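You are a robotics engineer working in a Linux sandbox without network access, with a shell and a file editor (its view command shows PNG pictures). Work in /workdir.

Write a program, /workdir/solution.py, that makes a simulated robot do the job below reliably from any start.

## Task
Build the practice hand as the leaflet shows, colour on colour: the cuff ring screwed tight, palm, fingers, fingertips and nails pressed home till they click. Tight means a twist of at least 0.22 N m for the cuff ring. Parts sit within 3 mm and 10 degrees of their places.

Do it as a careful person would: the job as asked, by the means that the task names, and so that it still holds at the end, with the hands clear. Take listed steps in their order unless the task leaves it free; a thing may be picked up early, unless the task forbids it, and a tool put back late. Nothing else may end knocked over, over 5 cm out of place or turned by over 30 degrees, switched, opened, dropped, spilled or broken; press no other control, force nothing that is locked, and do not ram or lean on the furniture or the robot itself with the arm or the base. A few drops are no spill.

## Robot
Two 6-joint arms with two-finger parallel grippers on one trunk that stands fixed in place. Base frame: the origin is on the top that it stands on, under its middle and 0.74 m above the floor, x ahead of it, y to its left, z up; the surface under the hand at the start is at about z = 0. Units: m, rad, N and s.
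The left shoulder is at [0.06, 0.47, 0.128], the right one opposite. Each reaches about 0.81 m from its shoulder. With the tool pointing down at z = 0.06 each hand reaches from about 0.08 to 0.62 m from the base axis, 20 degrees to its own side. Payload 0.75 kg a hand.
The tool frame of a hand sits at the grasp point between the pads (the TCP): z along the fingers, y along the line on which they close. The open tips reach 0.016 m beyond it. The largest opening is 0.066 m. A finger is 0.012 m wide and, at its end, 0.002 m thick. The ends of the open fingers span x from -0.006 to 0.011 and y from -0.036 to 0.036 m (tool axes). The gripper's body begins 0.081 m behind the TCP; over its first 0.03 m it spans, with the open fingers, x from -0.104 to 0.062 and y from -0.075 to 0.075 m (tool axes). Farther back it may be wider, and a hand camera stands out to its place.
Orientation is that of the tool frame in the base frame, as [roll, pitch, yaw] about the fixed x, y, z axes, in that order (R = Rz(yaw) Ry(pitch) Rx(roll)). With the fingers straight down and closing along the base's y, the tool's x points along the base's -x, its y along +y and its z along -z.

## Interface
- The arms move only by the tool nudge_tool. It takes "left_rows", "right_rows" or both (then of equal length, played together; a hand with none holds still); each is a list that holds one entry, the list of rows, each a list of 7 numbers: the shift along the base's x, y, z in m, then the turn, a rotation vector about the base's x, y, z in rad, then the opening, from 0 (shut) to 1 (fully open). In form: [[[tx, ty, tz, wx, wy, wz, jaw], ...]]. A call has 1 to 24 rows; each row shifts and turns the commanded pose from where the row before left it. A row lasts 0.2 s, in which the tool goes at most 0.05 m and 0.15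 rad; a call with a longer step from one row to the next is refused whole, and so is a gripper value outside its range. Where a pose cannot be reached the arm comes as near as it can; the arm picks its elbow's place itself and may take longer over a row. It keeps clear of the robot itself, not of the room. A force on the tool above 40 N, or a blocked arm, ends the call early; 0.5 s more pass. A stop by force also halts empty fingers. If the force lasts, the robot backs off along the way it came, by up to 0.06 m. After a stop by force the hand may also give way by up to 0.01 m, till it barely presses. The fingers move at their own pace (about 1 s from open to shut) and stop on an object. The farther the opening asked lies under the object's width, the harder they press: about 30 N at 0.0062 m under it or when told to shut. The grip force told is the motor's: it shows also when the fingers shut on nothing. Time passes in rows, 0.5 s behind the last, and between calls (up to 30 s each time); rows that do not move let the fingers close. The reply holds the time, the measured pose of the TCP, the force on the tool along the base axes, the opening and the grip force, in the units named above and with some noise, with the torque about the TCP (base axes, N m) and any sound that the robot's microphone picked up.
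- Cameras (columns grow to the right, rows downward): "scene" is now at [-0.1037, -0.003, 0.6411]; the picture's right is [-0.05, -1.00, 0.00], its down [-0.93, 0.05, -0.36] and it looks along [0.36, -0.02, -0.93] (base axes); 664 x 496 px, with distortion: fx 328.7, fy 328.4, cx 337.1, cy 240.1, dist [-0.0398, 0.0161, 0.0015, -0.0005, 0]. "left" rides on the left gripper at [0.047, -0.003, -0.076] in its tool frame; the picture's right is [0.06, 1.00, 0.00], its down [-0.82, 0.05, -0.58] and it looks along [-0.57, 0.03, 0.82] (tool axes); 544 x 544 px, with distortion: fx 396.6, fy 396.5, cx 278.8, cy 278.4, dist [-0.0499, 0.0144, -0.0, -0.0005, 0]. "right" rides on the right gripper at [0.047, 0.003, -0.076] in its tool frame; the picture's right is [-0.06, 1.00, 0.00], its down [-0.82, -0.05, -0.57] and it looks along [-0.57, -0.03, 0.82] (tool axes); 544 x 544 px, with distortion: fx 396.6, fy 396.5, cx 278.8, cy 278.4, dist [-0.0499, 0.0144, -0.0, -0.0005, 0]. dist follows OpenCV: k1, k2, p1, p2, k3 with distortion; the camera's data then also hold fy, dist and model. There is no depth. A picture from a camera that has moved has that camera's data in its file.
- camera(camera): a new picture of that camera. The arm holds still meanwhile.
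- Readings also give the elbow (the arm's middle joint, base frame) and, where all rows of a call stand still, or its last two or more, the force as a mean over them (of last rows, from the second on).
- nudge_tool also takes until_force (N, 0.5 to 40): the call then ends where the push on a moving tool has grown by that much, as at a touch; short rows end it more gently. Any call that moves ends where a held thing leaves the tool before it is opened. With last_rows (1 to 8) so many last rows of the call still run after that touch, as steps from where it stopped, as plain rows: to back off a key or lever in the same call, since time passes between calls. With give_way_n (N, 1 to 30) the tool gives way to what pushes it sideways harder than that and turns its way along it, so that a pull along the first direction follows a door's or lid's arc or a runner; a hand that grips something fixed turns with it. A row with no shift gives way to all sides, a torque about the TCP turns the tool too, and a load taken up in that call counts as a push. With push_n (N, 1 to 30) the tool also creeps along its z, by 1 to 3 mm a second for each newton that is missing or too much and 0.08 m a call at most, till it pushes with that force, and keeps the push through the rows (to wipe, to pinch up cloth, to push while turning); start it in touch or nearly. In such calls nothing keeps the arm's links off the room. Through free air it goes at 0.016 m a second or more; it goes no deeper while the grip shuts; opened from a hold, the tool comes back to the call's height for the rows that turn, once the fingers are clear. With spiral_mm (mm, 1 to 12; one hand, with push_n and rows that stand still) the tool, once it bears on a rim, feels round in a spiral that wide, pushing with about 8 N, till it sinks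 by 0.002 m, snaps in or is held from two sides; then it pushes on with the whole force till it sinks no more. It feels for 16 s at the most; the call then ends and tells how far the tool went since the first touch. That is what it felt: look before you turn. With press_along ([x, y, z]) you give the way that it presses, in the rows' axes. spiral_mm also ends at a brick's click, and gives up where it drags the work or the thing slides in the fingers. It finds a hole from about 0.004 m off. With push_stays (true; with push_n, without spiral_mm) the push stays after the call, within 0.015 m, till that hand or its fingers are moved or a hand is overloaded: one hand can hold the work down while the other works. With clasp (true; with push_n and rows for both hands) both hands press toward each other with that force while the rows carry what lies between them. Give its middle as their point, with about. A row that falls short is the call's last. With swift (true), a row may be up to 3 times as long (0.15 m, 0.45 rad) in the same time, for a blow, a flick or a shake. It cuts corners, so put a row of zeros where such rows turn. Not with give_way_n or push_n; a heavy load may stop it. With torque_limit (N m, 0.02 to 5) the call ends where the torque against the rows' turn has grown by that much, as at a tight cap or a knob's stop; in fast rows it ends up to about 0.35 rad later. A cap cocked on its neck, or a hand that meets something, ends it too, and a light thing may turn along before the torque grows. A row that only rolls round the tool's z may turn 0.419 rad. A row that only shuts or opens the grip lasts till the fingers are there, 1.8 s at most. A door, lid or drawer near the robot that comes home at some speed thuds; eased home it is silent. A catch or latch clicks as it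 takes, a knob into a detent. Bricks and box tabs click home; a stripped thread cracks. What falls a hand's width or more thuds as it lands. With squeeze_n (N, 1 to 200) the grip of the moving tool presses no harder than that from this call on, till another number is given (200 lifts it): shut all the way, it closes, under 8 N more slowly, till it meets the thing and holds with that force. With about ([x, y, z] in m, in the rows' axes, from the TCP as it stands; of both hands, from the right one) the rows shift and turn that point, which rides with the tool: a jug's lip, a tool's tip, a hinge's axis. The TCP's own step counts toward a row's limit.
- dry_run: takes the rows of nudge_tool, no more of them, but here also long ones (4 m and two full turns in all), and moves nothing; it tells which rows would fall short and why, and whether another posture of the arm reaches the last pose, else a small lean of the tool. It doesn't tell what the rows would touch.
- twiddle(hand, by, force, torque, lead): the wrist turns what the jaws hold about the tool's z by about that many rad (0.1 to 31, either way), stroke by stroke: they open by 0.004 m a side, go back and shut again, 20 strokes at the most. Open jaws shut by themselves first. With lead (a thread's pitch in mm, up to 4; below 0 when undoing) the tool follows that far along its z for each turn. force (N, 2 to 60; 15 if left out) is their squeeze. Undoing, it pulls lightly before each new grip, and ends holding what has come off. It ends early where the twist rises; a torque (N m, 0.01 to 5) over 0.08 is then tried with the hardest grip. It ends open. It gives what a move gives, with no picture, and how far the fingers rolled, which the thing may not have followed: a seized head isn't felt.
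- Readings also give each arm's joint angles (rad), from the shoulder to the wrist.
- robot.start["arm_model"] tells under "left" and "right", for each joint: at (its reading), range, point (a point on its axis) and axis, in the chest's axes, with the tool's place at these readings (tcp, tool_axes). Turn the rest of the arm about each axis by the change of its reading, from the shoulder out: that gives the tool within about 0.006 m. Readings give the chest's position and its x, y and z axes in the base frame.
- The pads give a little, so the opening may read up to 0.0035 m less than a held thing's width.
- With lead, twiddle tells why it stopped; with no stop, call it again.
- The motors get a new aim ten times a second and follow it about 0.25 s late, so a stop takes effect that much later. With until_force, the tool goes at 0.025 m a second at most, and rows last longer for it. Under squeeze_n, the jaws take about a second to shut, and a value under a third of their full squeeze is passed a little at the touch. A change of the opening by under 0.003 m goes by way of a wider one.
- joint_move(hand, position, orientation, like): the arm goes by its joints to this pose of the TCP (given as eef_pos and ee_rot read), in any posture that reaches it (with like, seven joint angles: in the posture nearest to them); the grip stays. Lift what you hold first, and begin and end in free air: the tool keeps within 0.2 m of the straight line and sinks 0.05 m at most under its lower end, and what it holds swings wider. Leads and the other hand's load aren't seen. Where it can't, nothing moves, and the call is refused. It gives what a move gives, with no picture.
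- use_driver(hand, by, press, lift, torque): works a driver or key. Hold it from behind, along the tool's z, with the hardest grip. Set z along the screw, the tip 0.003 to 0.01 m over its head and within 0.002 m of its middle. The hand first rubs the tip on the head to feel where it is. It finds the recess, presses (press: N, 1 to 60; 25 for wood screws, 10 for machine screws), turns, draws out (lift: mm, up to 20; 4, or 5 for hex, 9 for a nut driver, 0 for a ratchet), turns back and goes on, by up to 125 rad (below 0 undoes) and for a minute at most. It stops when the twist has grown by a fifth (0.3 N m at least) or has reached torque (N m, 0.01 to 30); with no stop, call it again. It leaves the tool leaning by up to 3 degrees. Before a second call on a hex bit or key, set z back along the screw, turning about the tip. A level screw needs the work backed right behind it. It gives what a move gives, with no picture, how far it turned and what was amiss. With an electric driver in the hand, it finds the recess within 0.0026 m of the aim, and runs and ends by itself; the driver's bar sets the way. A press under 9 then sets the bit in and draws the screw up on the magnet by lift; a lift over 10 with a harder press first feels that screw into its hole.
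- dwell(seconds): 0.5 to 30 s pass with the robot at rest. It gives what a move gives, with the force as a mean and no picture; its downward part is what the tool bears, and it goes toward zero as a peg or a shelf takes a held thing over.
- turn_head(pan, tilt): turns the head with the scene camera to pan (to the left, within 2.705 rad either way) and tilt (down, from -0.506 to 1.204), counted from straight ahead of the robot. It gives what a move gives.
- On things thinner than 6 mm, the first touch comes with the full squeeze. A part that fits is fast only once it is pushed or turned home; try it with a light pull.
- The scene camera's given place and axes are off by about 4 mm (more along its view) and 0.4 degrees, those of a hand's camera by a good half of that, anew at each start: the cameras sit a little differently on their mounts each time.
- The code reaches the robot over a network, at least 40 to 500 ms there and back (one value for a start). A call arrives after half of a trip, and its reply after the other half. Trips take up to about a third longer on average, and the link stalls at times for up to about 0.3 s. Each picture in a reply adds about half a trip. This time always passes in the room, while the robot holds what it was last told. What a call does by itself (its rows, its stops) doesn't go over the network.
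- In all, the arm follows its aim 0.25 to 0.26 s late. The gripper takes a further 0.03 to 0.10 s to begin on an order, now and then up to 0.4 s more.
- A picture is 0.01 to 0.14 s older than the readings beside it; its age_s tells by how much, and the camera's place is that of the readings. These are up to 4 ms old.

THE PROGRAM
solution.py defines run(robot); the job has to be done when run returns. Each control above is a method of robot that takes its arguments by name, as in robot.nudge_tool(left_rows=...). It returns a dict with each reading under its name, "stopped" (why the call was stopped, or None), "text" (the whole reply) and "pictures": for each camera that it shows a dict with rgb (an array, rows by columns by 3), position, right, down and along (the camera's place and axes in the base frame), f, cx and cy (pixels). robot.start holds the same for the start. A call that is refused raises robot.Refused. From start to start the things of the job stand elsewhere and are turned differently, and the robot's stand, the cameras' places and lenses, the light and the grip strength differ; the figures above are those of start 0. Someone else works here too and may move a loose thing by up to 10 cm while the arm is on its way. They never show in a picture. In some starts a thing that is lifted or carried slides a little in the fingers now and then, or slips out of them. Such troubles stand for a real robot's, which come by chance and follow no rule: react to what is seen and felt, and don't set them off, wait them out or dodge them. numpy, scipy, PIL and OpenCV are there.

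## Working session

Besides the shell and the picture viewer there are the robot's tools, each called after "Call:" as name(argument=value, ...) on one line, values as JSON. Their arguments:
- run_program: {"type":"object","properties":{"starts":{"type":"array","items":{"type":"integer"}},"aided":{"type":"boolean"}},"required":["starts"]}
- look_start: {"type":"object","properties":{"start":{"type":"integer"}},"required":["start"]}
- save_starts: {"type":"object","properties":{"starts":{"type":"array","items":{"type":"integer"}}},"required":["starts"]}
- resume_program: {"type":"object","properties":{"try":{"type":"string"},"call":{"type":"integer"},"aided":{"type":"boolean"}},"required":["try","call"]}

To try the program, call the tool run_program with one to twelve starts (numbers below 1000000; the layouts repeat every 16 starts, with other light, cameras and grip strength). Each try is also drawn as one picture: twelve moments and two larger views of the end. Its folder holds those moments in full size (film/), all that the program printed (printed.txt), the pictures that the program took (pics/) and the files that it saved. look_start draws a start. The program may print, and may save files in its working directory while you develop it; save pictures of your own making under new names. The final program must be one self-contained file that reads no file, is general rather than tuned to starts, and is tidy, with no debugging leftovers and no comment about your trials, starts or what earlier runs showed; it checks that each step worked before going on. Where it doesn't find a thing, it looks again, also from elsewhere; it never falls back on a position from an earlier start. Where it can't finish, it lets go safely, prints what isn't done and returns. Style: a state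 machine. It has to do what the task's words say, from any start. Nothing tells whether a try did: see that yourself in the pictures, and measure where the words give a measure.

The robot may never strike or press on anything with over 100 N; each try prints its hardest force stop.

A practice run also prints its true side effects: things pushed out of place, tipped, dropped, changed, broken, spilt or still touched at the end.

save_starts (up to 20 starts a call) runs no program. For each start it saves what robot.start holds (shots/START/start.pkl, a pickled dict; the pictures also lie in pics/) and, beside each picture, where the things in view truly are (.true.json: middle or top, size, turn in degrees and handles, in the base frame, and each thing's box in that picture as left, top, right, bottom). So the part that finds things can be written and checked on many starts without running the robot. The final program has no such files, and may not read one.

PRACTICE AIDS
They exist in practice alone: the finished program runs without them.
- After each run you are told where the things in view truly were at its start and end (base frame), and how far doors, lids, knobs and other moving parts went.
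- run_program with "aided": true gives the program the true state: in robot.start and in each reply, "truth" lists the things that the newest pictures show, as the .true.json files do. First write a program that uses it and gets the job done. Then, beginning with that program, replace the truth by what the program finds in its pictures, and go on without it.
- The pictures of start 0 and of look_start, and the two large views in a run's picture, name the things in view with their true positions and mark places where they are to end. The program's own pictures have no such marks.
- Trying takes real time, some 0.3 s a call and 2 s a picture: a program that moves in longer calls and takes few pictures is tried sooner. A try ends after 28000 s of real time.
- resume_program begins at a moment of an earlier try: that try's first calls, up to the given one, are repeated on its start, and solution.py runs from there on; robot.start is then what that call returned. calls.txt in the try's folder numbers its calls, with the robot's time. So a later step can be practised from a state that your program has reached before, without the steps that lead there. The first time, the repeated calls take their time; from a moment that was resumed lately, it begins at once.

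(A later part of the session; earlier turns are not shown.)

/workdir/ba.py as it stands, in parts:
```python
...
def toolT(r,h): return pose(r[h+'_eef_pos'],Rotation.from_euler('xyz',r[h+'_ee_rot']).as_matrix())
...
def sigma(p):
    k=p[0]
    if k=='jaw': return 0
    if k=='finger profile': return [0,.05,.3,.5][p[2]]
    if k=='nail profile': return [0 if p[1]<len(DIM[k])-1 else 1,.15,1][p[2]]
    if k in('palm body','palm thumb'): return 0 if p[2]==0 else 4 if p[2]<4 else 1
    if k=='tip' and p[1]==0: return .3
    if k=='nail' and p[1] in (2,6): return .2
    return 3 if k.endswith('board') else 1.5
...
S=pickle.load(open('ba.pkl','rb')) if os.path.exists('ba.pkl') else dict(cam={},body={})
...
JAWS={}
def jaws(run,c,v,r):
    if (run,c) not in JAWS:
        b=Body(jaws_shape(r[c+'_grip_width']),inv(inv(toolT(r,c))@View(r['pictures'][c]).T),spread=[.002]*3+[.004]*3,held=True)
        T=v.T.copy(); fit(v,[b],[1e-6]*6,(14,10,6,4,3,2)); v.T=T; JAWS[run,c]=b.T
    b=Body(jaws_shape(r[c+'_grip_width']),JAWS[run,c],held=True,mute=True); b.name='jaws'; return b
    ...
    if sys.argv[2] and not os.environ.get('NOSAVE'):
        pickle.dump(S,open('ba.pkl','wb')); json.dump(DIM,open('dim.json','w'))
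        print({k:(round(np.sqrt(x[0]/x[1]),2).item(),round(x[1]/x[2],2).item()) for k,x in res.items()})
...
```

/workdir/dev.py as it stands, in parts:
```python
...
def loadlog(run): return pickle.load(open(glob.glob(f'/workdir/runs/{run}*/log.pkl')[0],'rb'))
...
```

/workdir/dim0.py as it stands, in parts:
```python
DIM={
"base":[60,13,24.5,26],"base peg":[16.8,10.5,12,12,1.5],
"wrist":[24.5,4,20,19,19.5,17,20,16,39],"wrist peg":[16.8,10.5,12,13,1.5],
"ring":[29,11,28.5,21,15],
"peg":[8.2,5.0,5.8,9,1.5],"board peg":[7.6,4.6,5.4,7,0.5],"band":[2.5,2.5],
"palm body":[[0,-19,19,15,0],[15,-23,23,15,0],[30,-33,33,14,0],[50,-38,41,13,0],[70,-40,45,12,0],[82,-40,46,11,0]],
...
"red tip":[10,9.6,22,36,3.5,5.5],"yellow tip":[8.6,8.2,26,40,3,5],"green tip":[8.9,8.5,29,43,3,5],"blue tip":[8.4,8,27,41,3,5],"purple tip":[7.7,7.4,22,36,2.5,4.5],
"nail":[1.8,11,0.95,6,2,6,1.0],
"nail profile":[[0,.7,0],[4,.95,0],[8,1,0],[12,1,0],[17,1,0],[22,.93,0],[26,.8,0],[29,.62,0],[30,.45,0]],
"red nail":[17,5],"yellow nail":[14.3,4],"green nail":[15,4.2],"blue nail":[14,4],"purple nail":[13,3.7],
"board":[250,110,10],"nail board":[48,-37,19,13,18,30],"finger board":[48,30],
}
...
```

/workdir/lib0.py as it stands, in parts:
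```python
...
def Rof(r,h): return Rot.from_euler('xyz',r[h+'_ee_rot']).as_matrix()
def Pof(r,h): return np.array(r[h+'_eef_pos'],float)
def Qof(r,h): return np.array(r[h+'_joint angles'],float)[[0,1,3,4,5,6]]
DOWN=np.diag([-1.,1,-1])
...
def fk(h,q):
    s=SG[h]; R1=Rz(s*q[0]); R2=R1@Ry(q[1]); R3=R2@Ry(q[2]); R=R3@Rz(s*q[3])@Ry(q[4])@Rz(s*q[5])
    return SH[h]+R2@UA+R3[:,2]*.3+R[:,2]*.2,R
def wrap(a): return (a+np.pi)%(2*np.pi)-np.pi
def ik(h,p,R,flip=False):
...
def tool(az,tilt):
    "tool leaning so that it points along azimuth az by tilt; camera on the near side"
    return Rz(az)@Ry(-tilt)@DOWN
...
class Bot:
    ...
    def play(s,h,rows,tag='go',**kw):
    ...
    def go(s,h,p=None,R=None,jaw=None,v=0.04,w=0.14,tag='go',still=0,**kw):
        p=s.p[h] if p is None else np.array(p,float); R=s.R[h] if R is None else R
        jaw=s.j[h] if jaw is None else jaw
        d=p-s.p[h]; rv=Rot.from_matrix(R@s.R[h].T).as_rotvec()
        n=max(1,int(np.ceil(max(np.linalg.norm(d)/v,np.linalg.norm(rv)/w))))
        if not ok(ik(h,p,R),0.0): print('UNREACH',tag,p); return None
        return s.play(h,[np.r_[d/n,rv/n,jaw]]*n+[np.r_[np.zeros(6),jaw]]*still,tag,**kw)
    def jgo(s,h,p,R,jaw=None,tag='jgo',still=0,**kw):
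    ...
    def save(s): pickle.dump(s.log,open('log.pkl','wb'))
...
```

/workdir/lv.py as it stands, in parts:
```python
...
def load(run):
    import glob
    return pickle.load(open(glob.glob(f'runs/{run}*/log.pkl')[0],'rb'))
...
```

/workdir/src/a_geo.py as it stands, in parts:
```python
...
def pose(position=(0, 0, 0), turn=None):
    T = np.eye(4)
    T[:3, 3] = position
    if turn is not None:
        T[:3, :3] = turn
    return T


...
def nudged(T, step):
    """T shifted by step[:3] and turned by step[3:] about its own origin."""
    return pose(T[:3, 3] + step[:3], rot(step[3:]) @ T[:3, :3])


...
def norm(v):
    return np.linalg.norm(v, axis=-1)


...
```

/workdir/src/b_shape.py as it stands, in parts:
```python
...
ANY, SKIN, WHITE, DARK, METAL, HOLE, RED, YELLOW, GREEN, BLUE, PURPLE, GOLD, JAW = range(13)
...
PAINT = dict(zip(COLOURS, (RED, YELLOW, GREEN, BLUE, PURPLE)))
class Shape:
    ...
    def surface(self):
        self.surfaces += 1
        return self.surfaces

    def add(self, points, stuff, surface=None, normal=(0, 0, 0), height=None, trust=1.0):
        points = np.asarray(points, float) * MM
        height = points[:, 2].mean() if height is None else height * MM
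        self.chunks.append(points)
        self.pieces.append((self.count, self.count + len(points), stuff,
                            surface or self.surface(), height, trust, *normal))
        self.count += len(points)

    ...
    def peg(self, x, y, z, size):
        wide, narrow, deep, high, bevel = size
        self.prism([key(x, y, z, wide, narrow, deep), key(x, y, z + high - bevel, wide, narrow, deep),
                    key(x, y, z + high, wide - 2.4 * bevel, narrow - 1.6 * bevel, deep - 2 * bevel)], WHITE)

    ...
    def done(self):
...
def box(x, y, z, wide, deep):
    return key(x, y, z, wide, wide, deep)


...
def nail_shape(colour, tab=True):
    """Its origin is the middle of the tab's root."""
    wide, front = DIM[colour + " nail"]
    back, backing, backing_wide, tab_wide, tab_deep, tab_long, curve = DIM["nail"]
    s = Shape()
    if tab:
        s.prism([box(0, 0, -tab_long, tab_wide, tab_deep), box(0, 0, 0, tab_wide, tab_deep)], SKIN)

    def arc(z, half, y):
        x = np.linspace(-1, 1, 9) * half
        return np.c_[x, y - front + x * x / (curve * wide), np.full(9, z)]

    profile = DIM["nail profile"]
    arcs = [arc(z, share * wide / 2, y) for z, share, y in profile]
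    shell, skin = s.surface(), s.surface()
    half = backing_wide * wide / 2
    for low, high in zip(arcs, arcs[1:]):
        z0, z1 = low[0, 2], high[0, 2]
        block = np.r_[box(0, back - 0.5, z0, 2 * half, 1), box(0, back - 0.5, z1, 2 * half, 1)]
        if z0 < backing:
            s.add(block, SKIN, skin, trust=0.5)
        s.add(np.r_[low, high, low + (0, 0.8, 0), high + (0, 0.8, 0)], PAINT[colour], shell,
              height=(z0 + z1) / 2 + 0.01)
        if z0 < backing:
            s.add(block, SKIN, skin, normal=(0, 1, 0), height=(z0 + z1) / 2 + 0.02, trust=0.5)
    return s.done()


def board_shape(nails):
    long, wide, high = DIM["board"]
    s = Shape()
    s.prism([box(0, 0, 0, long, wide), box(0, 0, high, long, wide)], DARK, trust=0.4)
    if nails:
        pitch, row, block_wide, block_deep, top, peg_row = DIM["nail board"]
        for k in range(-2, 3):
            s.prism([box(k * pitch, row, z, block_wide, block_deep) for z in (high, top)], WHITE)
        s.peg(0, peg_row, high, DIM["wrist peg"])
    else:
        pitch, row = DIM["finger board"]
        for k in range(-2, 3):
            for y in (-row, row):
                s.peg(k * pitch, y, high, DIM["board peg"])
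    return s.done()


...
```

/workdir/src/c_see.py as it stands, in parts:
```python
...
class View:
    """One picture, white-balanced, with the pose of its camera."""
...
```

View /workdir/v/m.png

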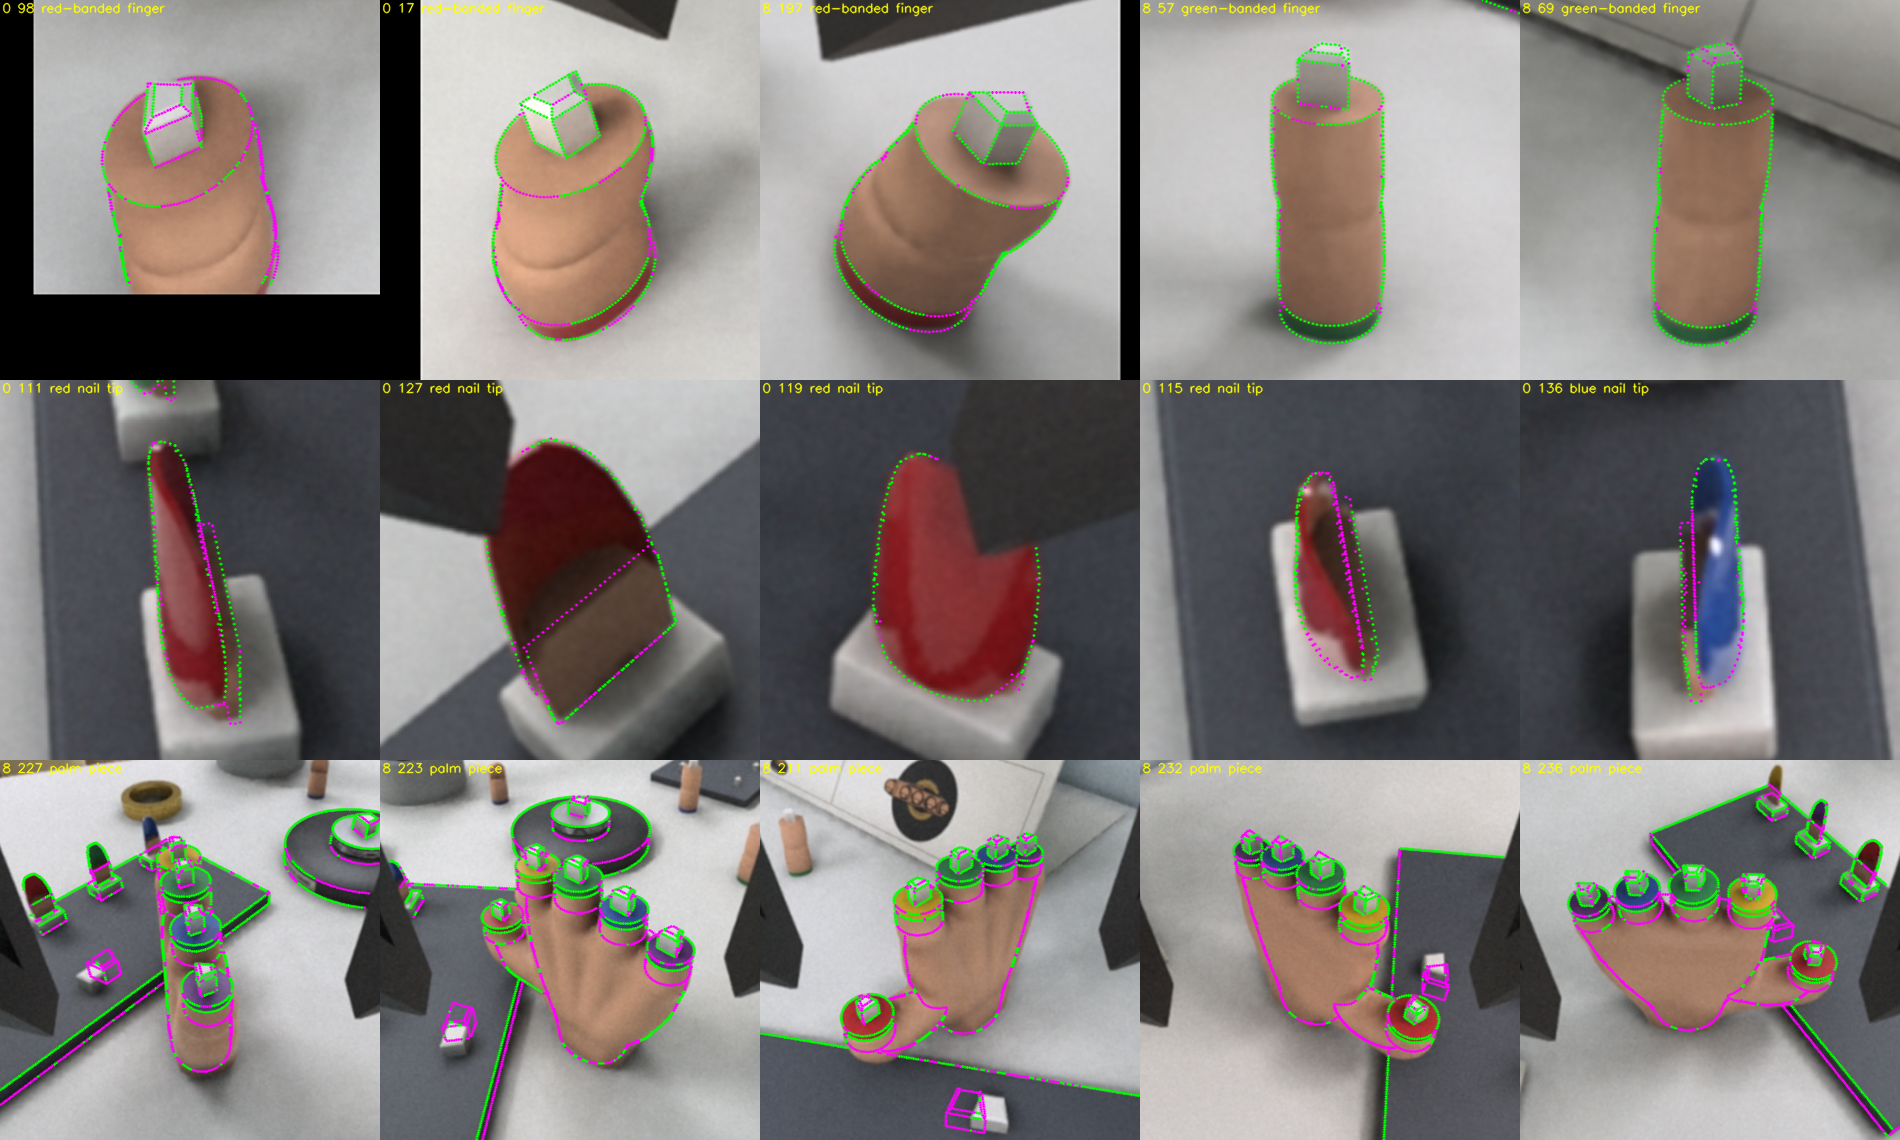

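```bash
cd /workdir; python3 - <<'E'
import re,json
s=open('dim0.py').read()
s=s.replace('"nail":[1.8,11,0.95,6,2,6,1.0]','"nail":[1.9,9,0.95,6,2,6,0.95],"palm peg":[15.5,9.8,11,10,0.5]').replace('[48,-37,19,13,18,30]','[48,-36,19.7,13.8,18,18]')
s=s.replace('"nail profile":[[0,.7,0],[4,.95,0],[8,1,0],[12,1,0],[17,1,0],[22,.93,0],[26,.8,0],[29,.62,0],[30,.45,0]]','"nail profile":[[0,.68,0.4],[2,.88,0.1],[4.5,1,0],[9,1.03,0],[13,1.03,0],[17,1,0],[22,.89,0],[26,.74,0],[28.5,.5,0],[29.8,.2,0]]')
open('dim0.py','w').write(s)
D=json.load(open('dim.json')); g={}; exec(s,g)
for k in ('nail','nail board','nail profile'): D[k]=g['DIM'][k]
json.dump(D,open('dim.json','w'))
s=open('src/b_shape.py').read()
s=s.replace('s.peg(0, peg_row, high, DIM["wrist peg"])','s.peg(0, peg_row, high, DIM["palm peg"])')
a=s.index('    profile = DIM["nail profile"]'); b=s.index('def board_shape')
s=s[:a]+'''    arcs = [arc(z, share * wide / 2, y) for z, share, y in DIM["nail profile"]]
    shell, skin = s.surface(), s.surface()
    half = backing_wide * wide / 2
    for k, (low, high) in enumerate(zip(arcs, arcs[1:])):
        z0, z1 = low[0, 2], high[0, 2]
        s.add(np.r_[low, high, low + (0, 0.8, 0), high + (0, 0.8, 0)], PAINT[colour], shell, height=(z0 + z1) / 2)
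        if k < 3:
            block = np.concatenate([box(0, back - 0.5, z, 2 * half, 1) for z in (z0, backing if k == 2 else z1)])
            for side in (-1, 1):
                s.add(block, SKIN, skin, normal=(0, side, 0), height=(z0 + z1) / 2 + 0.01 * side, trust=0.5)
    s.add(np.r_[arc(backing, half - 0.5, 1.0), box(0, back - 0.5, backing, 2 * half, 1)], SKIN, normal=(0, 1, 0.1),
          height=14, trust=0.2)
    return s.done()


'''+s[b:]
open('src/b_shape.py','w').write(s)
E
export OMP_NUM_THREADS=1 OPENBLAS_NUM_THREADS=1; python3 ba.py 009_start8,009_start0 6,4,3,2.5,2,2 | grep -E "^(nail|palm peg|red nail|reach)"
cat > an.py <<'E'
import sys; sys.argv=['x','009_start8,009_start0','']
from ba import *
import lib0
rows={}
for run,i,t,c,p,r in pics:
    v=View(p); jaws(run,c,v,r); st=loadlog(run)[0][1] if (run,c) not in rows else st
    if (run,c) not in rows: M=inv(toolT(st,c))@View(st['pictures'][c]).T
    read=View(p).T@inv(M); true=S['cam'][run,i]@JAWS[run,c]
    q=lib0.Qof(r,c); qs=[]
    for T in (read,true):
        cand=[lib0.ik(c,T[:3,3],T[:3,:3],f) for f in (0,1)]; qs.append(min(cand,key=lambda x:norm(wrap(x-q))))
    rows.setdefault((run,c),[]).append(np.r_[i,q,wrap(qs[1]-qs[0])/DEG,gap(true,read)*[1e3,1e3,1e3,57.3,57.3,57.3]])
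np.set_printoptions(precision=1)
for k,x in rows.items():
    x=np.array(x); print(k,len(x)); print(x[:28] if k[1]=='left' else x[:8])
pickle.dump(rows,open('/tmp/rows.pkl','wb'))
E
python3 an.py
```

```text
reach 6.0 rms 0.630 kept 0.64
reach 4.0 rms 0.478 kept 0.61
reach 3.0 rms 0.404 kept 0.58
reach 2.5 rms 0.364 kept 0.55
reach 2.0 rms 0.320 kept 0.52
reach 2.0 rms 0.318 kept 0.52
nail [2.02, 9.53, 0.96, 6.0, 2.0, 6.0, 0.94]
nail profile [[0.0, 0.67, 0.6], [2.0, 0.86, 0.12], [4.5, 1.01, 0.02], [9.0, 1.04, -0.04], [13.0, 1.02, -0.03], [17.0, 0.98, -0.03], [22.0, 0.88, 0.01], [26.0, 0.72, -0.05], [28.5, 0.48, -0.1], [29.01, 0.2, 0.09]]
red nail [16.54, 4.99]
nail board [48.08, -35.86, 19.64, 13.78, 18.1, 18.05]
palm peg [15.5, 9.8, 11.0, 10.0, 0.5]
('009_start8', 'left') 48
[[  4.    1.3   0.    2.2   0.    1.5  -0.    0.8   0.2   0.1  -1.6  -0.4   0.9   2.6  -0.   -1.3   0.3  -1.7  -1. ]
 [  8.    1.1   0.2   2.    0.2   1.4  -2.8   0.9   0.7  -0.4  -1.9  -0.6   1.    3.2  -1.2  -3.7   0.8  -1.8  -1. ]
 [ 12.    0.8  -0.    2.3   0.4   1.2  -2.4   0.9   0.6  -0.2  -2.   -0.8   0.9   2.4   1.6  -4.4   1.4  -1.4  -1.1]
 [ 17.    1.9  -0.1   2.3  -0.4   1.2   2.4   1.    0.9  -0.4  -1.8  -0.6   1.1  -0.8  -6.   -1.4  -0.8  -1.3  -1.3]
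 [ 21.    1.6   0.2   2.   -0.2   1.4   2.8   0.9   0.9  -0.5  -1.8  -0.6   1.    1.5  -5.   -2.7  -0.4  -1.8  -1.2]
 [ 25.    0.1   0.1   2.    0.    1.5  -0.    0.8  -0.3   0.4  -1.7  -0.3   0.9  -0.4   2.8  -0.1   1.8  -0.6  -0.9]
 [ 29.   -0.1   0.3   1.9   0.2   1.4  -2.8   0.8   0.3  -0.1  -2.   -0.7   0.9   1.1   2.6  -3.1   2.1  -0.2  -1. ]
 [ 33.   -0.3   0.    2.2   0.4   1.2  -2.3   0.6   0.1   0.1  -2.   -0.7   0.7  -1.7   3.1  -3.3   1.9   0.4  -1. ]
 [ 38.    0.6   0.    2.2  -0.4   1.2   2.3   1.2   0.2   0.1  -1.8  -0.7   1.3   3.4  -2.9  -0.1   0.8  -1.5  -1.3]
 [ 42.    0.4   0.3   1.9  -0.2   1.5   2.8   1.    0.3  -0.   -1.9  -0.6   1.1   3.4  -0.3  -1.3   1.6  -1.3  -1.1]
 [ 47.    0.6  -0.    2.3   0.1   1.3  -2.9   1.    0.5  -0.2  -1.9  -0.7   1.1   3.3   1.2  -3.1   1.5  -1.3  -1.1]
 [ 52.    1.2  -0.    2.3  -0.2   1.3   2.9   1.    0.8  -0.4  -1.7  -0.6   1.1   3.6  -3.6  -1.9   0.3  -1.8  -1.2]
 [ 57.    0.7   0.4   1.7   0.5   0.9  -1.3   0.7   0.4  -0.2  -2.   -0.5   0.8  -0.2  -0.1  -4.7   1.4  -1.   -0.8]
 [ 61.    1.    0.2   2.    0.    0.5  -0.    0.7   0.3   0.1  -1.9  -0.6   0.8  -1.4  -1.9  -2.1   0.5  -1.1  -1. ]
 [ 65.    1.2   0.4   1.7  -0.5   0.9   1.3   1.4   0.    1.1  -3.8  -1.3   2.7  -3.3  -3.9  -1.3  -0.2  -2.6  -1.5]
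 [ 69.    1.2   0.8   1.   -0.4   1.5   2.    0.5  -0.2   0.8  -1.2  -1.5   0.4   0.7  -3.1  -0.9  -0.5  -1.3  -1. ]
 [ 73.    0.7   0.1   2.    0.    1.6   0.    0.8  -0.    0.2  -1.6  -0.4   0.9   1.4   1.5  -1.1   1.2  -1.4  -0.8]
 [ 77.    0.5   0.3   1.8   0.2   1.5  -2.8   0.8   0.4  -0.2  -1.9  -0.7   0.9   2.4   0.9  -3.7   1.7  -1.3  -0.8]
 [ 81.    0.3   0.1   2.1   0.4   1.3  -2.3   0.8   0.3  -0.1  -2.   -0.6   0.8   0.9   2.6  -3.8   1.9  -0.6  -0.9]
 [ 86.    1.2   0.    2.1  -0.4   1.2   2.3   1.2   0.5  -0.1  -1.9  -0.5   1.3   1.7  -4.9  -0.6   0.1  -1.8  -1.3]
 [ 90.    1.    0.3   1.8  -0.2   1.5   2.8   1.    0.6  -0.3  -1.9  -0.5   1.1   2.8  -3.   -1.9   0.8  -1.9  -1. ]
 [ 94.    1.    0.5   1.4   0.    1.7   0.    0.7   0.1   0.2  -1.6  -0.5   0.8   1.1   0.2  -1.8   0.8  -1.8  -0.5]
 [ 98.    0.9   0.7   1.2   0.2   1.7  -2.7   0.7   0.6  -0.7  -1.9  -0.3   0.9   2.4  -1.5  -4.1   1.2  -1.9  -0.4]
 [102.    0.7   0.4   1.7   0.4   1.3  -2.1   0.7   0.4  -0.3  -2.1  -0.6   0.8   1.5   0.7  -4.8   1.5  -1.4  -0.7]
 [106.    0.7   0.1   2.2   0.6   0.8  -1.5   0.7   0.4  -0.1  -2.   -0.6   0.8  -0.    1.   -4.2   1.3  -1.   -0.9]
 [110.    1.   -0.1   2.4   0.    0.4  -0.    0.9   0.4   0.1  -2.4  -0.6   1.5  -1.3  -2.   -1.7   0.5  -1.1  -1.1]
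 [114.    1.4   0.    2.2  -0.6   0.8   1.5   0.9   0.5  -0.1  -2.   -0.5   1.2  -1.6  -4.8  -0.6  -0.2  -1.2  -1.3]
 [118.    1.4   0.4   1.7  -0.4   1.3   2.1   0.9   0.6  -0.3  -1.8  -0.5   1.1  -0.2  -5.3  -1.1  -0.3  -1.8  -1. ]]
('009_start8', 'right') 11
[[207.    0.7   0.1   1.7   0.    1.4  -0.8   1.2  -0.5   0.8  -1.9  -1.5   0.7   0.2   2.2  -0.8  -0.5  -2.2   0.8]
 [211.    0.9  -0.3   2.1  -0.    1.    0.1   1.6  -0.1   0.1  -2.   -1.    1.3  -1.3   4.6   1.2  -0.   -1.9   1. ]
 [215.    1.2   0.    1.8  -0.3   1.2   1.3   1.5   0.4  -0.2  -1.6  -1.1   1.1  -2.6   8.1   0.5   0.7  -1.7   1.2]
 [219.    1.    0.1   1.6  -0.    1.4   1.    1.3   0.2  -0.   -1.4  -1.2   0.8  -0.9   5.8  -0.8   0.3  -1.7   0.7]
 [223.    0.5   0.3   1.5   0.3   1.5  -1.8   1.   -0.5   1.   -1.9  -1.9   0.2   0.    1.1  -3.2  -1.1  -2.1   0.7]
 [227.    0.7   0.6   1.    0.2   1.8  -2.3   1.   -0.7   1.5  -1.9  -2.2   0.2  -0.    2.8  -3.6  -0.7  -2.2   0.5]
 [232.    1.1   0.4   1.3  -0.1   1.5   1.9   1.3   0.1   0.1  -1.6  -1.5   0.8  -1.5   6.9  -1.2   0.5  -2.1   0.8]
 [236.    1.    0.5   1.1  -0.    1.6   2.5   1.2  -0.1   0.5  -1.7  -1.9   0.6  -0.9   6.2  -1.4   0.3  -2.3   0.6]]
('009_start0', 'left') 24
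[[  4.    1.3   0.2   1.9   0.    1.5   0.   -2.   -1.4   1.7   5.4  -0.9   0.4 -10.1   1.6   1.4  -2.    3.9   5.2]
 [  8.    1.1   0.4   1.8   0.2   1.5  -2.8  -2.   -0.6   0.9   5.2  -0.9   0.4  -4.5  -4.3   2.6  -2.4   3.4   5.1]
 [ 12.    0.8   0.1   2.1   0.4   1.2  -2.3  -2.3  -0.5   0.8   5.3  -0.5  -0.    1.2  -6.    5.4  -2.9   2.8   5.7]
 [ 17.    1.7   0.1   2.1  -0.4   1.2   2.3  -1.2  -0.8   1.2   5.1  -1.    1.6  -8.8   9.9  -6.2  -0.5   4.    5.4]
 [ 21.    1.5   0.3   1.8  -0.2   1.5   2.8  -1.5  -0.8   1.2   5.2  -1.1   1.1  -9.6   3.8  -3.1  -1.2   3.9   5. ]
 [ 25.    1.    0.1   2.    0.    1.5   0.   -3.7   0.8  -1.4   4.7   3.1  -4.4   0.3   1.    6.4  -1.5   6.5   2.1]
 [ 29.    0.8   0.3   1.8   0.2   1.5  -2.8  -2.2  -0.5   0.8   5.2  -0.8   0.2  -2.5  -5.4   2.5  -3.3   2.8   5.1]
 [ 33.    0.6   0.1   2.1   0.4   1.2  -2.3  -2.6  -0.3   0.7   5.3  -0.4  -0.3   3.   -5.7   5.   -3.7   2.2   5.5]
 [ 38.    1.5   0.    2.1  -0.4   1.2   2.3  -1.3  -0.8   1.1   5.2  -0.8   1.3 -10.9   7.7  -6.1  -1.2   4.    5.3]
 [ 42.    1.3   0.3   1.8  -0.2   1.5   2.8  -1.7  -0.7   1.1   5.2  -1.1   1.   -9.7   1.5  -3.6  -2.1   3.7   5.1]
 [ 46.    1.    0.5   1.4   0.    1.7  -0.   -2.   -1.3   1.8   5.4  -1.    0.4  -6.7   0.6   1.9  -3.1   3.9   4.1]
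 [ 50.    0.9   0.7   1.2   0.2   1.7  -2.7  -2.   -0.6   1.    5.2  -0.8   0.3  -0.4  -2.5   3.9  -3.4   3.4   3.9]
 [ 54.    0.7   0.4   1.7   0.4   1.3  -2.1  -2.3  -0.4   0.7   5.3  -0.4  -0.    3.5  -3.6   6.8  -3.7   2.9   4.8]
 [ 58.    0.7   0.    2.2   0.6   0.9  -1.5  -2.6  -0.4   0.8   5.9  -0.1  -0.6   6.   -0.7   6.1  -3.6   2.9   5.5]
 [ 62.    1.   -0.2   2.4   0.    0.5  -0.   -2.4  -1.    1.3   6.8  -0.8  -1.2   1.    5.    0.7  -3.2   3.8   5.5]
 [ 66.    1.4   0.    2.2  -0.6   0.8   1.5  -1.6  -1.    1.4   5.1  -1.1   1.2  -5.    9.1  -5.7  -2.    4.3   5.2]
 [ 70.    1.4   0.4   1.7  -0.4   1.3   2.1  -1.6  -0.9   1.4   5.2  -1.2   1.2  -7.5   6.6  -6.4  -2.    4.3   4.7]
 [ 74.    1.2   0.6   1.2  -0.2   1.7   2.7  -1.6  -0.7   1.3   5.   -1.1   1.2  -5.9   1.3  -3.3  -2.3   3.8   3.8]
 [ 78.    1.4   0.4   1.6   0.    1.6   0.   -1.7  -1.5   2.    5.4  -1.2   0.7  -9.2   3.6   1.5  -1.4   4.4   4.7]
 [ 82.    1.3   0.5   1.5   0.2   1.6  -2.7  -1.8  -0.7   1.1   5.1  -0.9   0.6  -4.6  -2.9   3.7  -1.8   4.    4.6]
 [ 86.    1.1   0.3   1.9   0.4   1.3  -2.2  -2.1  -0.6   0.9   5.2  -0.6   0.2  -0.2  -5.    6.   -2.2   3.6   5.2]
 [ 90.    1.   -0.1   2.3   0.6   0.8  -1.6  -2.5  -0.9   1.2   5.7  -0.3  -0.4   3.4  -2.3   5.9  -2.3   3.6   5.8]
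 [ 94.    1.4  -0.3   2.5   0.    0.5  -0.   -3.1  -0.9   0.8   8.5   0.2  -4.8   1.9   4.1   0.4  -0.8   4.5   3.9]
 [ 98.    1.8  -0.1   2.3  -0.6   0.8   1.6  -1.   -1.    1.3   4.8  -0.6   1.9  -3.2  11.9  -5.8   0.1   4.4   5.5]]
('009_start0', 'right') 15
[[103.    1.5  -0.    2.3  -0.6   0.9   1.9   0.9   0.4  -0.1   0.4  -1.4   2.8  -6.8   6.1  -2.7   2.2   0.9  -1.2]
 [107.    1.1  -0.1   2.1  -0.    1.1   1.1   1.1  -0.2   0.5   0.1  -1.9   3.2  -4.    6.   -1.2   1.5  -0.5  -2.1]
 [111.    0.7  -0.2   2.4   0.5   0.7  -1.2   0.7  -0.4   0.6  -0.   -1.6   2.8  -0.5   1.5  -0.8   0.4  -0.   -2.4]
 [115.    1.   -0.1   2.2   0.    1.1  -0.6   0.7  -0.3   0.5   0.1  -1.3   2.8  -2.3   3.3  -0.9   0.9  -0.5  -2.2]
 [119.    1.2  -0.3   2.5  -0.2   0.6   0.5   1.7   0.    0.3  -1.4  -1.2   5.   -5.    5.3   0.2   1.7   0.3  -1.8]
 [123.    1.4   0.2   1.9  -0.4   1.3   2.3   0.5   0.4  -0.3   0.5  -1.3   2.6  -3.8   6.9  -3.1   1.9  -0.3  -1.7]
 [127.    0.7   0.1   2.1   0.3   1.1  -1.9   0.5  -0.2   0.5  -0.   -1.6   2.4   0.4   2.5  -1.7  -0.   -0.6  -2.3]
 [131.    0.8   0.2   1.9   0.2   1.2  -2.2   0.4   0.3   0.1   0.1  -1.2   2.4   0.2   4.   -2.6   0.1  -0.5  -2.2]]
```

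```bash
cd /workdir; cat > an2.py <<'E'
import sys; sys.argv=['x','009_start8,009_start0','']
from ba import *
import lib0
from scipy.optimize import least_squares
rows={}
for run,i,t,c,p,r in pics:
    v=View(p); jaws(run,c,v,r)
    if (run,c) not in rows: st=loadlog(run)[0][1]; M=inv(toolT(st,c))@View(st['pictures'][c]).T; rows[run,c]=(M,[])
    M=rows[run,c][0]; read=View(p).T@inv(M); q=lib0.Qof(r,c)
    qq=min([lib0.ik(c,read[:3,3],read[:3,:3],f) for f in (0,1)],key=lambda x:norm(wrap(x-q)))
    rows[run,c][1].append((i,qq,S['cam'][run,i],q))
np.set_printoptions(precision=2)
def FK(h,q): return pose(*lib0.fk(h,q))
for (run,c),(M,L) in rows.items():
  print(run,c,'M',M[:3,3]*1e3,'jawM-M',gap(inv(JAWS[run,c]),M)*[1e3,1e3,1e3,57,57,57], 'q vs ik',np.abs([x[1]-x[3] for x in L]).max(0)/DEG)
  for mode in (0,1,2):
    def res(x):
        out=[]
        for i,q,T,_ in L:
            d=x[:6].copy()
            if mode==2: d[1]+=x[12]*(np.sin(q[1]+.2)+.5*np.sin(q[1]+q[2])-.8); d[2]+=x[13]*(np.sin(q[1]+q[2])-.8); d[4]+=x[14]*np.sin(q[1]+q[2]+q[4])
            Mx=nudged(M,x[6:12]) if mode else inv(JAWS[run,c])
            out.append(gap(T,FK(c,q+d)@Mx)*[1e3,1e3,1e3,200,200,200])
        return np.r_[np.ravel(out),x[6:9]*300,x[9:12]*200,x[:6]*10,x[12:]*30]
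    s=least_squares(res,np.zeros(15),loss='soft_l1'); e=s.fun[:6*len(L)].reshape(-1,6)/[1,1,1,200/57.3,200/57.3,200/57.3]
    print('  ',mode,'dq',s.x[:6]/DEG,'dM',s.x[6:12]*[1e3,1e3,1e3,57,57,57],s.x[12:]/DEG,'med|e|',np.median(np.abs(e),0),'p90',np.percentile(np.abs(e),90,0))
E
python3 an2.py
```

```text
009_start8 left M [ 47.91  -2.72 -75.77] jawM-M [-1.21 -2.78 -1.49 -0.32 -0.03 -0.07] q vs ik [0.33 0.47 0.79 0.25 0.38 0.39]
   0 dq [ 0.79  0.42 -0.11 -1.86 -0.61  0.84] dM [0. 0. 0. 0. 0. 0.] [0. 0. 0.] med|e| [0.76 0.93 0.61 0.1  0.11 0.08] p90 [1.81 1.66 1.45 0.18 0.23 0.18]
   1 dq [ 0.79  0.31 -0.2  -1.83 -0.38  0.93] dM [ 0.39 -2.41 -0.82 -0.28  0.07  0.01] [0. 0. 0.] med|e| [0.53 0.36 0.42 0.09 0.1  0.05] p90 [1.3  0.95 1.02 0.19 0.23 0.13]
   2 dq [ 0.79  0.32 -0.19 -1.83 -0.39  0.93] dM [ 0.39 -2.41 -0.82 -0.28  0.07  0.01] [ 0.02 -0.37 -0.04] med|e| [0.51 0.39 0.39 0.09 0.11 0.05] p90 [1.27 1.02 1.06 0.19 0.24 0.13]
009_start8 right M [ 47.05   3.45 -75.72] jawM-M [ 0.47  0.01 -1.72  0.02 -0.1  -0.02] q vs ik [0.08 0.2  0.36 0.12 0.23 0.16]
   0 dq [ 1.23  0.06  0.13 -1.71 -1.39  0.73] dM [0. 0. 0. 0. 0. 0.] [0. 0. 0.] med|e| [0.57 1.24 0.35 0.13 0.13 0.09] p90 [1.6  2.88 0.82 0.21 0.31 0.23]
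   1 dq [ 1.16 -0.14 -0.16 -1.69 -0.94  0.6 ] dM [ 1.82  1.37  1.14  0.08  0.08 -0.01] [0. 0. 0.] med|e| [0.74 0.43 0.39 0.02 0.11 0.07] p90 [1.23 0.79 1.09 0.1  0.17 0.09]
   2 dq [ 1.16 -0.2  -0.18 -1.69 -0.93  0.59] dM [ 1.87  1.4   1.23  0.09  0.13 -0.01] [ 0.25  0.19 -0.07] med|e| [0.7  0.34 0.28 0.05 0.09 0.06] p90 [1.25 0.92 0.58 0.15 0.19 0.09]
009_start0 left M [ 47.91  -2.77 -75.78] jawM-M [ 1.77  1.14 -2.1  -0.15 -0.33 -0.15] q vs ik [0.4  0.35 0.46 0.26 0.32 0.55]
   0 dq [-1.89 -0.74  1.07  5.25 -0.82  0.52] dM [0. 0. 0. 0. 0. 0.] [0. 0. 0.] med|e| [2.03 0.74 0.52 0.21 0.19 0.15] p90 [3.37 2.51 1.16 0.42 0.36 0.27]
   1 dq [-1.92 -0.91  1.01  5.3  -0.64  0.68] dM [ 4.    1.89 -1.32  0.07 -0.36 -0.01] [0. 0. 0.] med|e| [0.9  0.6  0.39 0.15 0.09 0.09] p90 [2.37 1.16 1.25 0.26 0.24 0.2 ]
   2 dq [-1.92 -0.96  0.97  5.3  -0.61  0.68] dM [ 4.08  1.88 -1.33  0.07 -0.35 -0.01] [0.15 1.29 0.13] med|e| [1.02 0.54 0.27 0.13 0.11 0.08] p90 [2.26 1.04 0.68 0.24 0.26 0.2 ]
009_start0 right M [ 47.22   3.3  -75.51] jawM-M [-1.64 -0.32 -0.33  0.49 -0.15  0.13] q vs ik [0.19 0.14 0.2  0.1  0.11 0.24]
   0 dq [ 0.59 -0.06  0.43  0.11 -1.64  2.68] dM [0. 0. 0. 0. 0. 0.] [0. 0. 0.] med|e| [1.14 1.37 0.38 0.13 0.16 0.14] p90 [2.25 2.65 0.84 0.23 0.33 0.34]
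   1 dq [ 0.55 -0.08  0.34  0.17 -1.52  2.7 ] dM [-0.22  0.91 -0.2   0.51 -0.12  0.  ] [0. 0. 0.] med|e| [0.62 0.61 0.37 0.11 0.19 0.07] p90 [1.25 1.21 0.85 0.24 0.32 0.31]
   2 dq [ 0.55 -0.13  0.31  0.19 -1.44  2.7 ] dM [ 0.09  0.95  0.13  0.49 -0.04  0.  ] [ 0.11  0.08 -0.69] med|e| [0.53 0.7  0.37 0.09 0.15 0.08] p90 [1.13 1.06 0.87 0.21 0.3  0.28]
```

```bash
cd /workdir; cat > an3.py <<'E'
from dev import *
import lib0
np.set_printoptions(precision=2)
for run,h in (('009_start8','left'),('008','right')):
    L=loadlog(run); prev=None; n=0
    for i,(t,r,c) in enumerate(L):
        if isinstance(c,tuple) and c[0]==h:
            q=lib0.Qof(r,h); qc=lib0.ik(h,c[1],c[2])
            if qc is None: continue
            if prev is not None and n<26: print(i,t[:5].ljust(5),'q',q[1:3],'dcmd',(qc-prev)/DEG,'e',(q-qc)/DEG,'F',r[h+'_wrist_force']); n+=1
            prev=qc
E
python3 an3.py
```

```text
3 go    q [0.   2.17] dcmd [  0.     5.89   6.36   0.   -12.26   0.  ] e [-0.81 -0.72 -0.01  0.17  0.06 -0.29] F [1.2, -0.6, 2.7]
5 go    q [-0.08  2.07] dcmd [ 0.   -5.89 -6.36 -0.   12.26  0.  ] e [-0.7   0.19  0.86  0.17 -0.16 -0.29] F [0.3, 0.9, -2.9]
6 jgo   q [0.04 1.9 ] dcmd [ -14.16    6.64   -8.79    9.64   -2.51 -158.9 ] e [ 0.46  0.48 -0.09 -0.41  1.72  0.48] F [-3.4, 3.8, -0.8]
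7 go    q [0.17 2.03] dcmd [  0.     7.68   8.04   0.21 -15.49  -2.66] e [ 0.12  0.36 -1.02 -0.34  1.62  0.38] F [0.4, -2.2, 2.6]
9 go    q [0.05 1.91] dcmd [ 0.   -7.68 -8.04 -0.21 15.49  2.66] e [ 0.06  1.45  0.14 -0.24  1.2  -0.21] F [0.4, 0.3, -2.8]
10 jgo   q [-0.18  2.15] dcmd [-16.98 -13.39  14.97  11.18  -9.4   28.  ] e [-0.26  1.15 -1.02  0.1   1.84 -0.71] F [3.4, -2.8, 0.6]
11 go    q [-0.04  2.3 ] dcmd [  0.     9.18   8.85   1.74 -16.78  -6.86] e [-0.26  0.39 -1.16 -0.26  1.88  0.24] F [1.3, -0.9, 1.8]
13 go    q [-0.18  2.16] dcmd [ 0.   -9.18 -8.85 -1.74 16.78  6.86] e [-0.38  1.44 -0.16  0.21  1.44 -0.48] F [-1.0, 0.6, -2.6]
14 jgo   q [-0.21  2.17] dcmd [ 57.5    0.    -0.   -38.43   0.   241.65] e [ 0.22 -0.45  0.36 -0.49  0.52 -0.35] F [0.2, 1.5, 0.3]
15 jgo   q [-0.21  2.17] dcmd [ 4.79  0.   -0.   -3.2  -0.   20.14] e [ 0.13 -0.22  0.36 -0.27  0.92 -0.32] F [0.9, 2.2, -0.8]
16 go    q [-0.05  2.31] dcmd [ -0.     9.18   8.85  -1.74 -16.78   6.86] e [ 0.24 -0.36 -0.36 -0.25  1.08  0.16] F [0.1, 0.0, 2.3]
18 go    q [-0.19  2.17] dcmd [ 0.   -9.18 -8.85  1.74 16.78 -6.86] e [ 0.36  1.04  0.36 -0.62  0.75  0.83] F [1.2, 0.7, -2.7]
19 jgo   q [0.03 1.91] dcmd [-16.98  13.39 -14.97  11.18   9.4   28.  ] e [ 0.61  0.25  0.25 -0.68  1.14 -0.3 ] F [-0.3, 4.7, -1.8]
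20 go    q [0.17 2.03] dcmd [ -0.     7.68   8.04  -0.21 -15.49   2.66] e [ 0.5   0.19 -0.79 -0.35  1.51 -0.04] F [-0.3, -0.1, 2.2]
22 go    q [0.05 1.91] dcmd [ 0.   -7.68 -8.04  0.21 15.49 -2.66] e [ 0.32  1.34  0.54 -0.56  0.63  0.33] F [-0.5, 1.2, -3.1]
23 jgo   q [0.02 1.93] dcmd [ -81.16   -0.16    1.13    9.64    3.68 -158.9 ] e [-0.11 -0.11  0.09  0.11 -0.08  0.11] F [5.5, -0.5, 0.1]
24 go    q [0.09 2.02] dcmd [  0.     4.76   5.62   0.   -10.38   0.  ] e [-0.11 -0.86 -0.2   0.17  0.22 -0.29] F [0.6, -0.2, 2.1]
26 go    q [0.03 1.94] dcmd [ 0.   -4.76 -5.62 -0.   10.38  0.  ] e [-0.11  0.24  0.78  0.17 -0.19 -0.29] F [-0.3, 0.4, -3.2]
27 jgo   q [0.15 1.76] dcmd [ -12.83    6.42   -9.27   10.2    -2.06 -157.34] e [ 0.41  0.57 -0.15 -0.29  1.58  0.75] F [-5.7, -0.3, -1.3]
28 go    q [0.25 1.88] dcmd [  0.     6.35   7.46   0.08 -13.59  -2.45] e [ 0.12  0.24 -0.79 -0.2   1.59  0.51] F [1.2, -0.9, 3.0]
30 go    q [0.16 1.77] dcmd [ 0.   -6.35 -7.46 -0.08 13.59  2.45] e [ 0.12  1.49  0.6  -0.    0.78  0.06] F [0.0, -0.2, -3.4]
31 jgo   q [-0.08  2.04] dcmd [-14.79 -13.8   16.97  11.58 -11.96  29.61] e [ 0.01  1.36 -1.08 -0.01  1.68 -0.49] F [5.3, 1.9, -0.6]
32 go    q [0.03 2.18] dcmd [  0.     7.77   7.96   1.55 -14.54  -6.21] e [-0.1   0.01 -0.84 -0.01  2.01  0.04] F [2.7, -0.1, 3.0]
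34 go    q [-0.08  2.06] dcmd [ 0.   -7.77 -7.96 -1.55 14.54  6.21] e [-0.22  1.08  0.18  0.39  1.45 -0.67] F [0.1, -0.6, -2.7]
35 jgo   q [-0.11  2.06] dcmd [ 50.99  -0.    -0.   -40.21   0.   235.82] e [ 0.3  -0.3   0.3  -0.36  0.65 -0.19] F [-2.1, 2.0, -0.6]
36 jgo   q [-0.1   2.06] dcmd [ 4.25 -0.    0.   -3.35 -0.   19.65] e [ 0.18 -0.13  0.3  -0.34  0.94 -0.14] F [-3.5, 3.5, -1.5]
2 go    q [-0.06  2.13] dcmd [ -0.     5.86  11.03   0.   -16.9   -0.  ] e [ 0.3   0.01 -0.79 -0.92  1.38  0.88] F [1.3, 0.8, 2.6]
4 servo q [-0.05  2.18] dcmd [ 0.08  0.78  2.99  0.   -3.77  0.08] e [ 0.22 -0.26 -0.86 -0.97  1.54  0.92] F [2.2, -0.3, 2.6]
5 servo q [-0.05  2.18] dcmd [ 0.1   0.2   0.12 -0.   -0.33  0.1 ] e [ 0.29 -0.18 -0.81 -0.97  1.58  0.99] F [0.6, 1.1, 2.4]
7 servo q [-0.01  2.22] dcmd [-0.31  2.53  1.8   0.   -4.33 -0.31] e [ 0.6  -0.19 -0.66 -0.97  1.51  1.29] F [1.1, 1.2, 1.8]
8 servo q [-0.    2.22] dcmd [-0.34 -0.03 -0.11  0.    0.14 -0.34] e [ 0.82 -0.05 -0.55 -0.97  1.37  1.46] F [0.8, 0.7, 1.9]
10 go    q [-0.    2.22] dcmd [0. 0. 0. 0. 0. 0.] e [ 0.76  0.01 -0.55 -1.09  1.54  1.46] F [0.6, 0.5, 2.1]
12 go    q [-0.18  1.9 ] dcmd [  0.   -11.2  -18.95  -0.    30.15   0.  ] e [ 0.76  0.84  0.29 -0.97  1.19  0.83] F [-0.6, -0.4, -3.3]
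14 jgo   q [0.33 1.23] dcmd [ 11.18  29.89 -38.45  -0.     8.56 -45.82] e [-0.16  0.06  0.52 -0.92  0.65  0.64] F [-3.5, -6.9, -2.4]
17 jgo   q [0.33 1.23] dcmd [  0.  -0.   0.  -0.  -0. -45.] e [-0.16  0.12  0.12 -0.4   0.36  0.38] F [0.1, -2.1, -1.1]
19 jgo   q [0.33 1.23] dcmd [  0.   0.   0.   0.   0. -45.] e [-0.62  0.23  0.12  0.29 -0.04  0.46] F [1.4, -0.8, 0.0]
21 jgo   q [0.34 1.23] dcmd [  0.  -0.   0.  -0.  -0. -45.] e [-1.82  0.63  0.    0.29  0.76  0.36] F [0.1, -5.3, -3.9]
23 jgo   q [0.34 1.21] dcmd [  0.   0.   0.  -0.  -0. -45.] e [-0.74  0.86 -0.68  0.92  1.74 -0.24] F [-3.2, -7.1, -3.2]
25 jgo   q [0.32 1.24] dcmd [  0.     0.     0.    -0.    -0.   196.36] e [  8.37  -0.17   0.92   1.49   0.13 -81.67] F [-0.9, -1.3, -1.0]
29 jgo   q [0.32 1.25] dcmd [ 0.   -0.    0.   -0.    0.   53.64] e [  8.37  -0.29   1.44   0.4   -1.13 -82.02] F [1.8, 6.4, 1.5]
31 jgo   q [0.33 1.23] dcmd [  0.   0.   0.   0.  -0. -90.] e [  8.37   0.12   0.23   1.49   1.22 -81.92] F [-2.5, -6.7, -2.5]
33 jgo   q [0.35 1.2 ] dcmd [  0.   0.   0.  -0.  -0. -90.] e [  8.89   1.43  -1.6   -0.29   3.23 -81.13] F [-1.1, -3.4, -1.4]
35 jgo   q [-0.41  1.89] dcmd [-38.57 -35.64  33.5    0.     2.14  71.43] e [ 11.82  -6.42   4.43   1.32   3.78 -79.16] F [2.4, 2.4, 3.0]
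51 jgo   q [-0.09  1.89] dcmd [ 37.8   11.87   5.53  43.14 -62.22 -80.65] e [ 12.01   0.1   -0.92 -18.56  -3.26 -66.3 ] F [-2.0, -5.5, -2.0]
53 jgo   q [0.02 1.59] dcmd [ 13.15   2.95 -13.32 -50.87  15.68  66.11] e [ 10.26   3.57  -4.5   -6.25   5.76 -78.95] F [1.4, -7.2, -3.0]
```

```bash
cd /workdir; cat > solution.py <<'E'
import sys; sys.path.insert(0,'/workdir')
from lib0 import *
def run(robot):
    b=Bot(robot); b.verbose=False; h='left'
    print(robot.start['text'][-900:])
    for k in ('left','right'): b.R[k]=DOWN.copy()
    np.set_printoptions(precision=2)
    def rep(tag):
        q=ik(h,Pof(b.r,h),Rof(b.r,h)); qc=ik(h,b.p[h],b.R[h])
        print(tag.ljust(8),'t %.1f'%b.r['clock'],'q-q0',np.degrees(q-q0),'e',np.degrees(q-qc),'dp',(Pof(b.r,h)-p0)*1e3,'F',b.r[h+'_wrist_force'])
    def tq(q,n=1,still=0):
        p,R=fk(h,q); d=p-b.p[h]; rv=Rot.from_matrix(R@b.R[h].T).as_rotvec()
        return [np.r_[d/n,rv/n,1]]*n+[np.r_[np.zeros(6),1]]*still
    b.go('right',[.25,-.3,.25])
    p0=np.array([.16,.0,.22]); R0=tool(np.arctan2(-.47,.1),.55); q0=ik(h,p0,R0); print(q0)
    b.jgo(h,p0,R0); rep('arrive')
    for s in (.5,1,2,4,8):
        b.r=robot.dwell(seconds=s); rep('dwell%g'%s)
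    for d in (.3,.6,.9,1.2,1.5,1.2,.9,.6,.3,0,-.3,-.6,-.9,-1.2,0):
        b.play(h,tq(q0+np.radians(d))); rep('%g'%d)
    for amp,sg in ((1.0,1),(1.0,-1),(2,1),(2,-1)):
        b.play(h,tq(q0+np.radians(3*sg),2)); b.play(h,tq(q0,2)); rep('before')
        rows=[]; p,R=b.p[h].copy(),b.R[h].copy()
        for k in range(13):
            pp,RR=fk(h,q0+np.radians(amp*(1-k/12)*(-1)**k)*sg*-1)
            rows+=[np.r_[pp-p,Rot.from_matrix(RR@R.T).as_rotvec(),1]]; p,R=pp,RR
        b.play(h,rows); rep('shake%g'%amp)
    # slow straight descent with readings
    for k in range(8):
        b.go(h,b.p[h]-[0,0,.003]); rep('down')
    for k in range(4):
        b.go(h,b.p[h]+[0,0,.003]); rep('up')
    print(b.r['text'])
    b.save()
E
```

```text
(no output)
```

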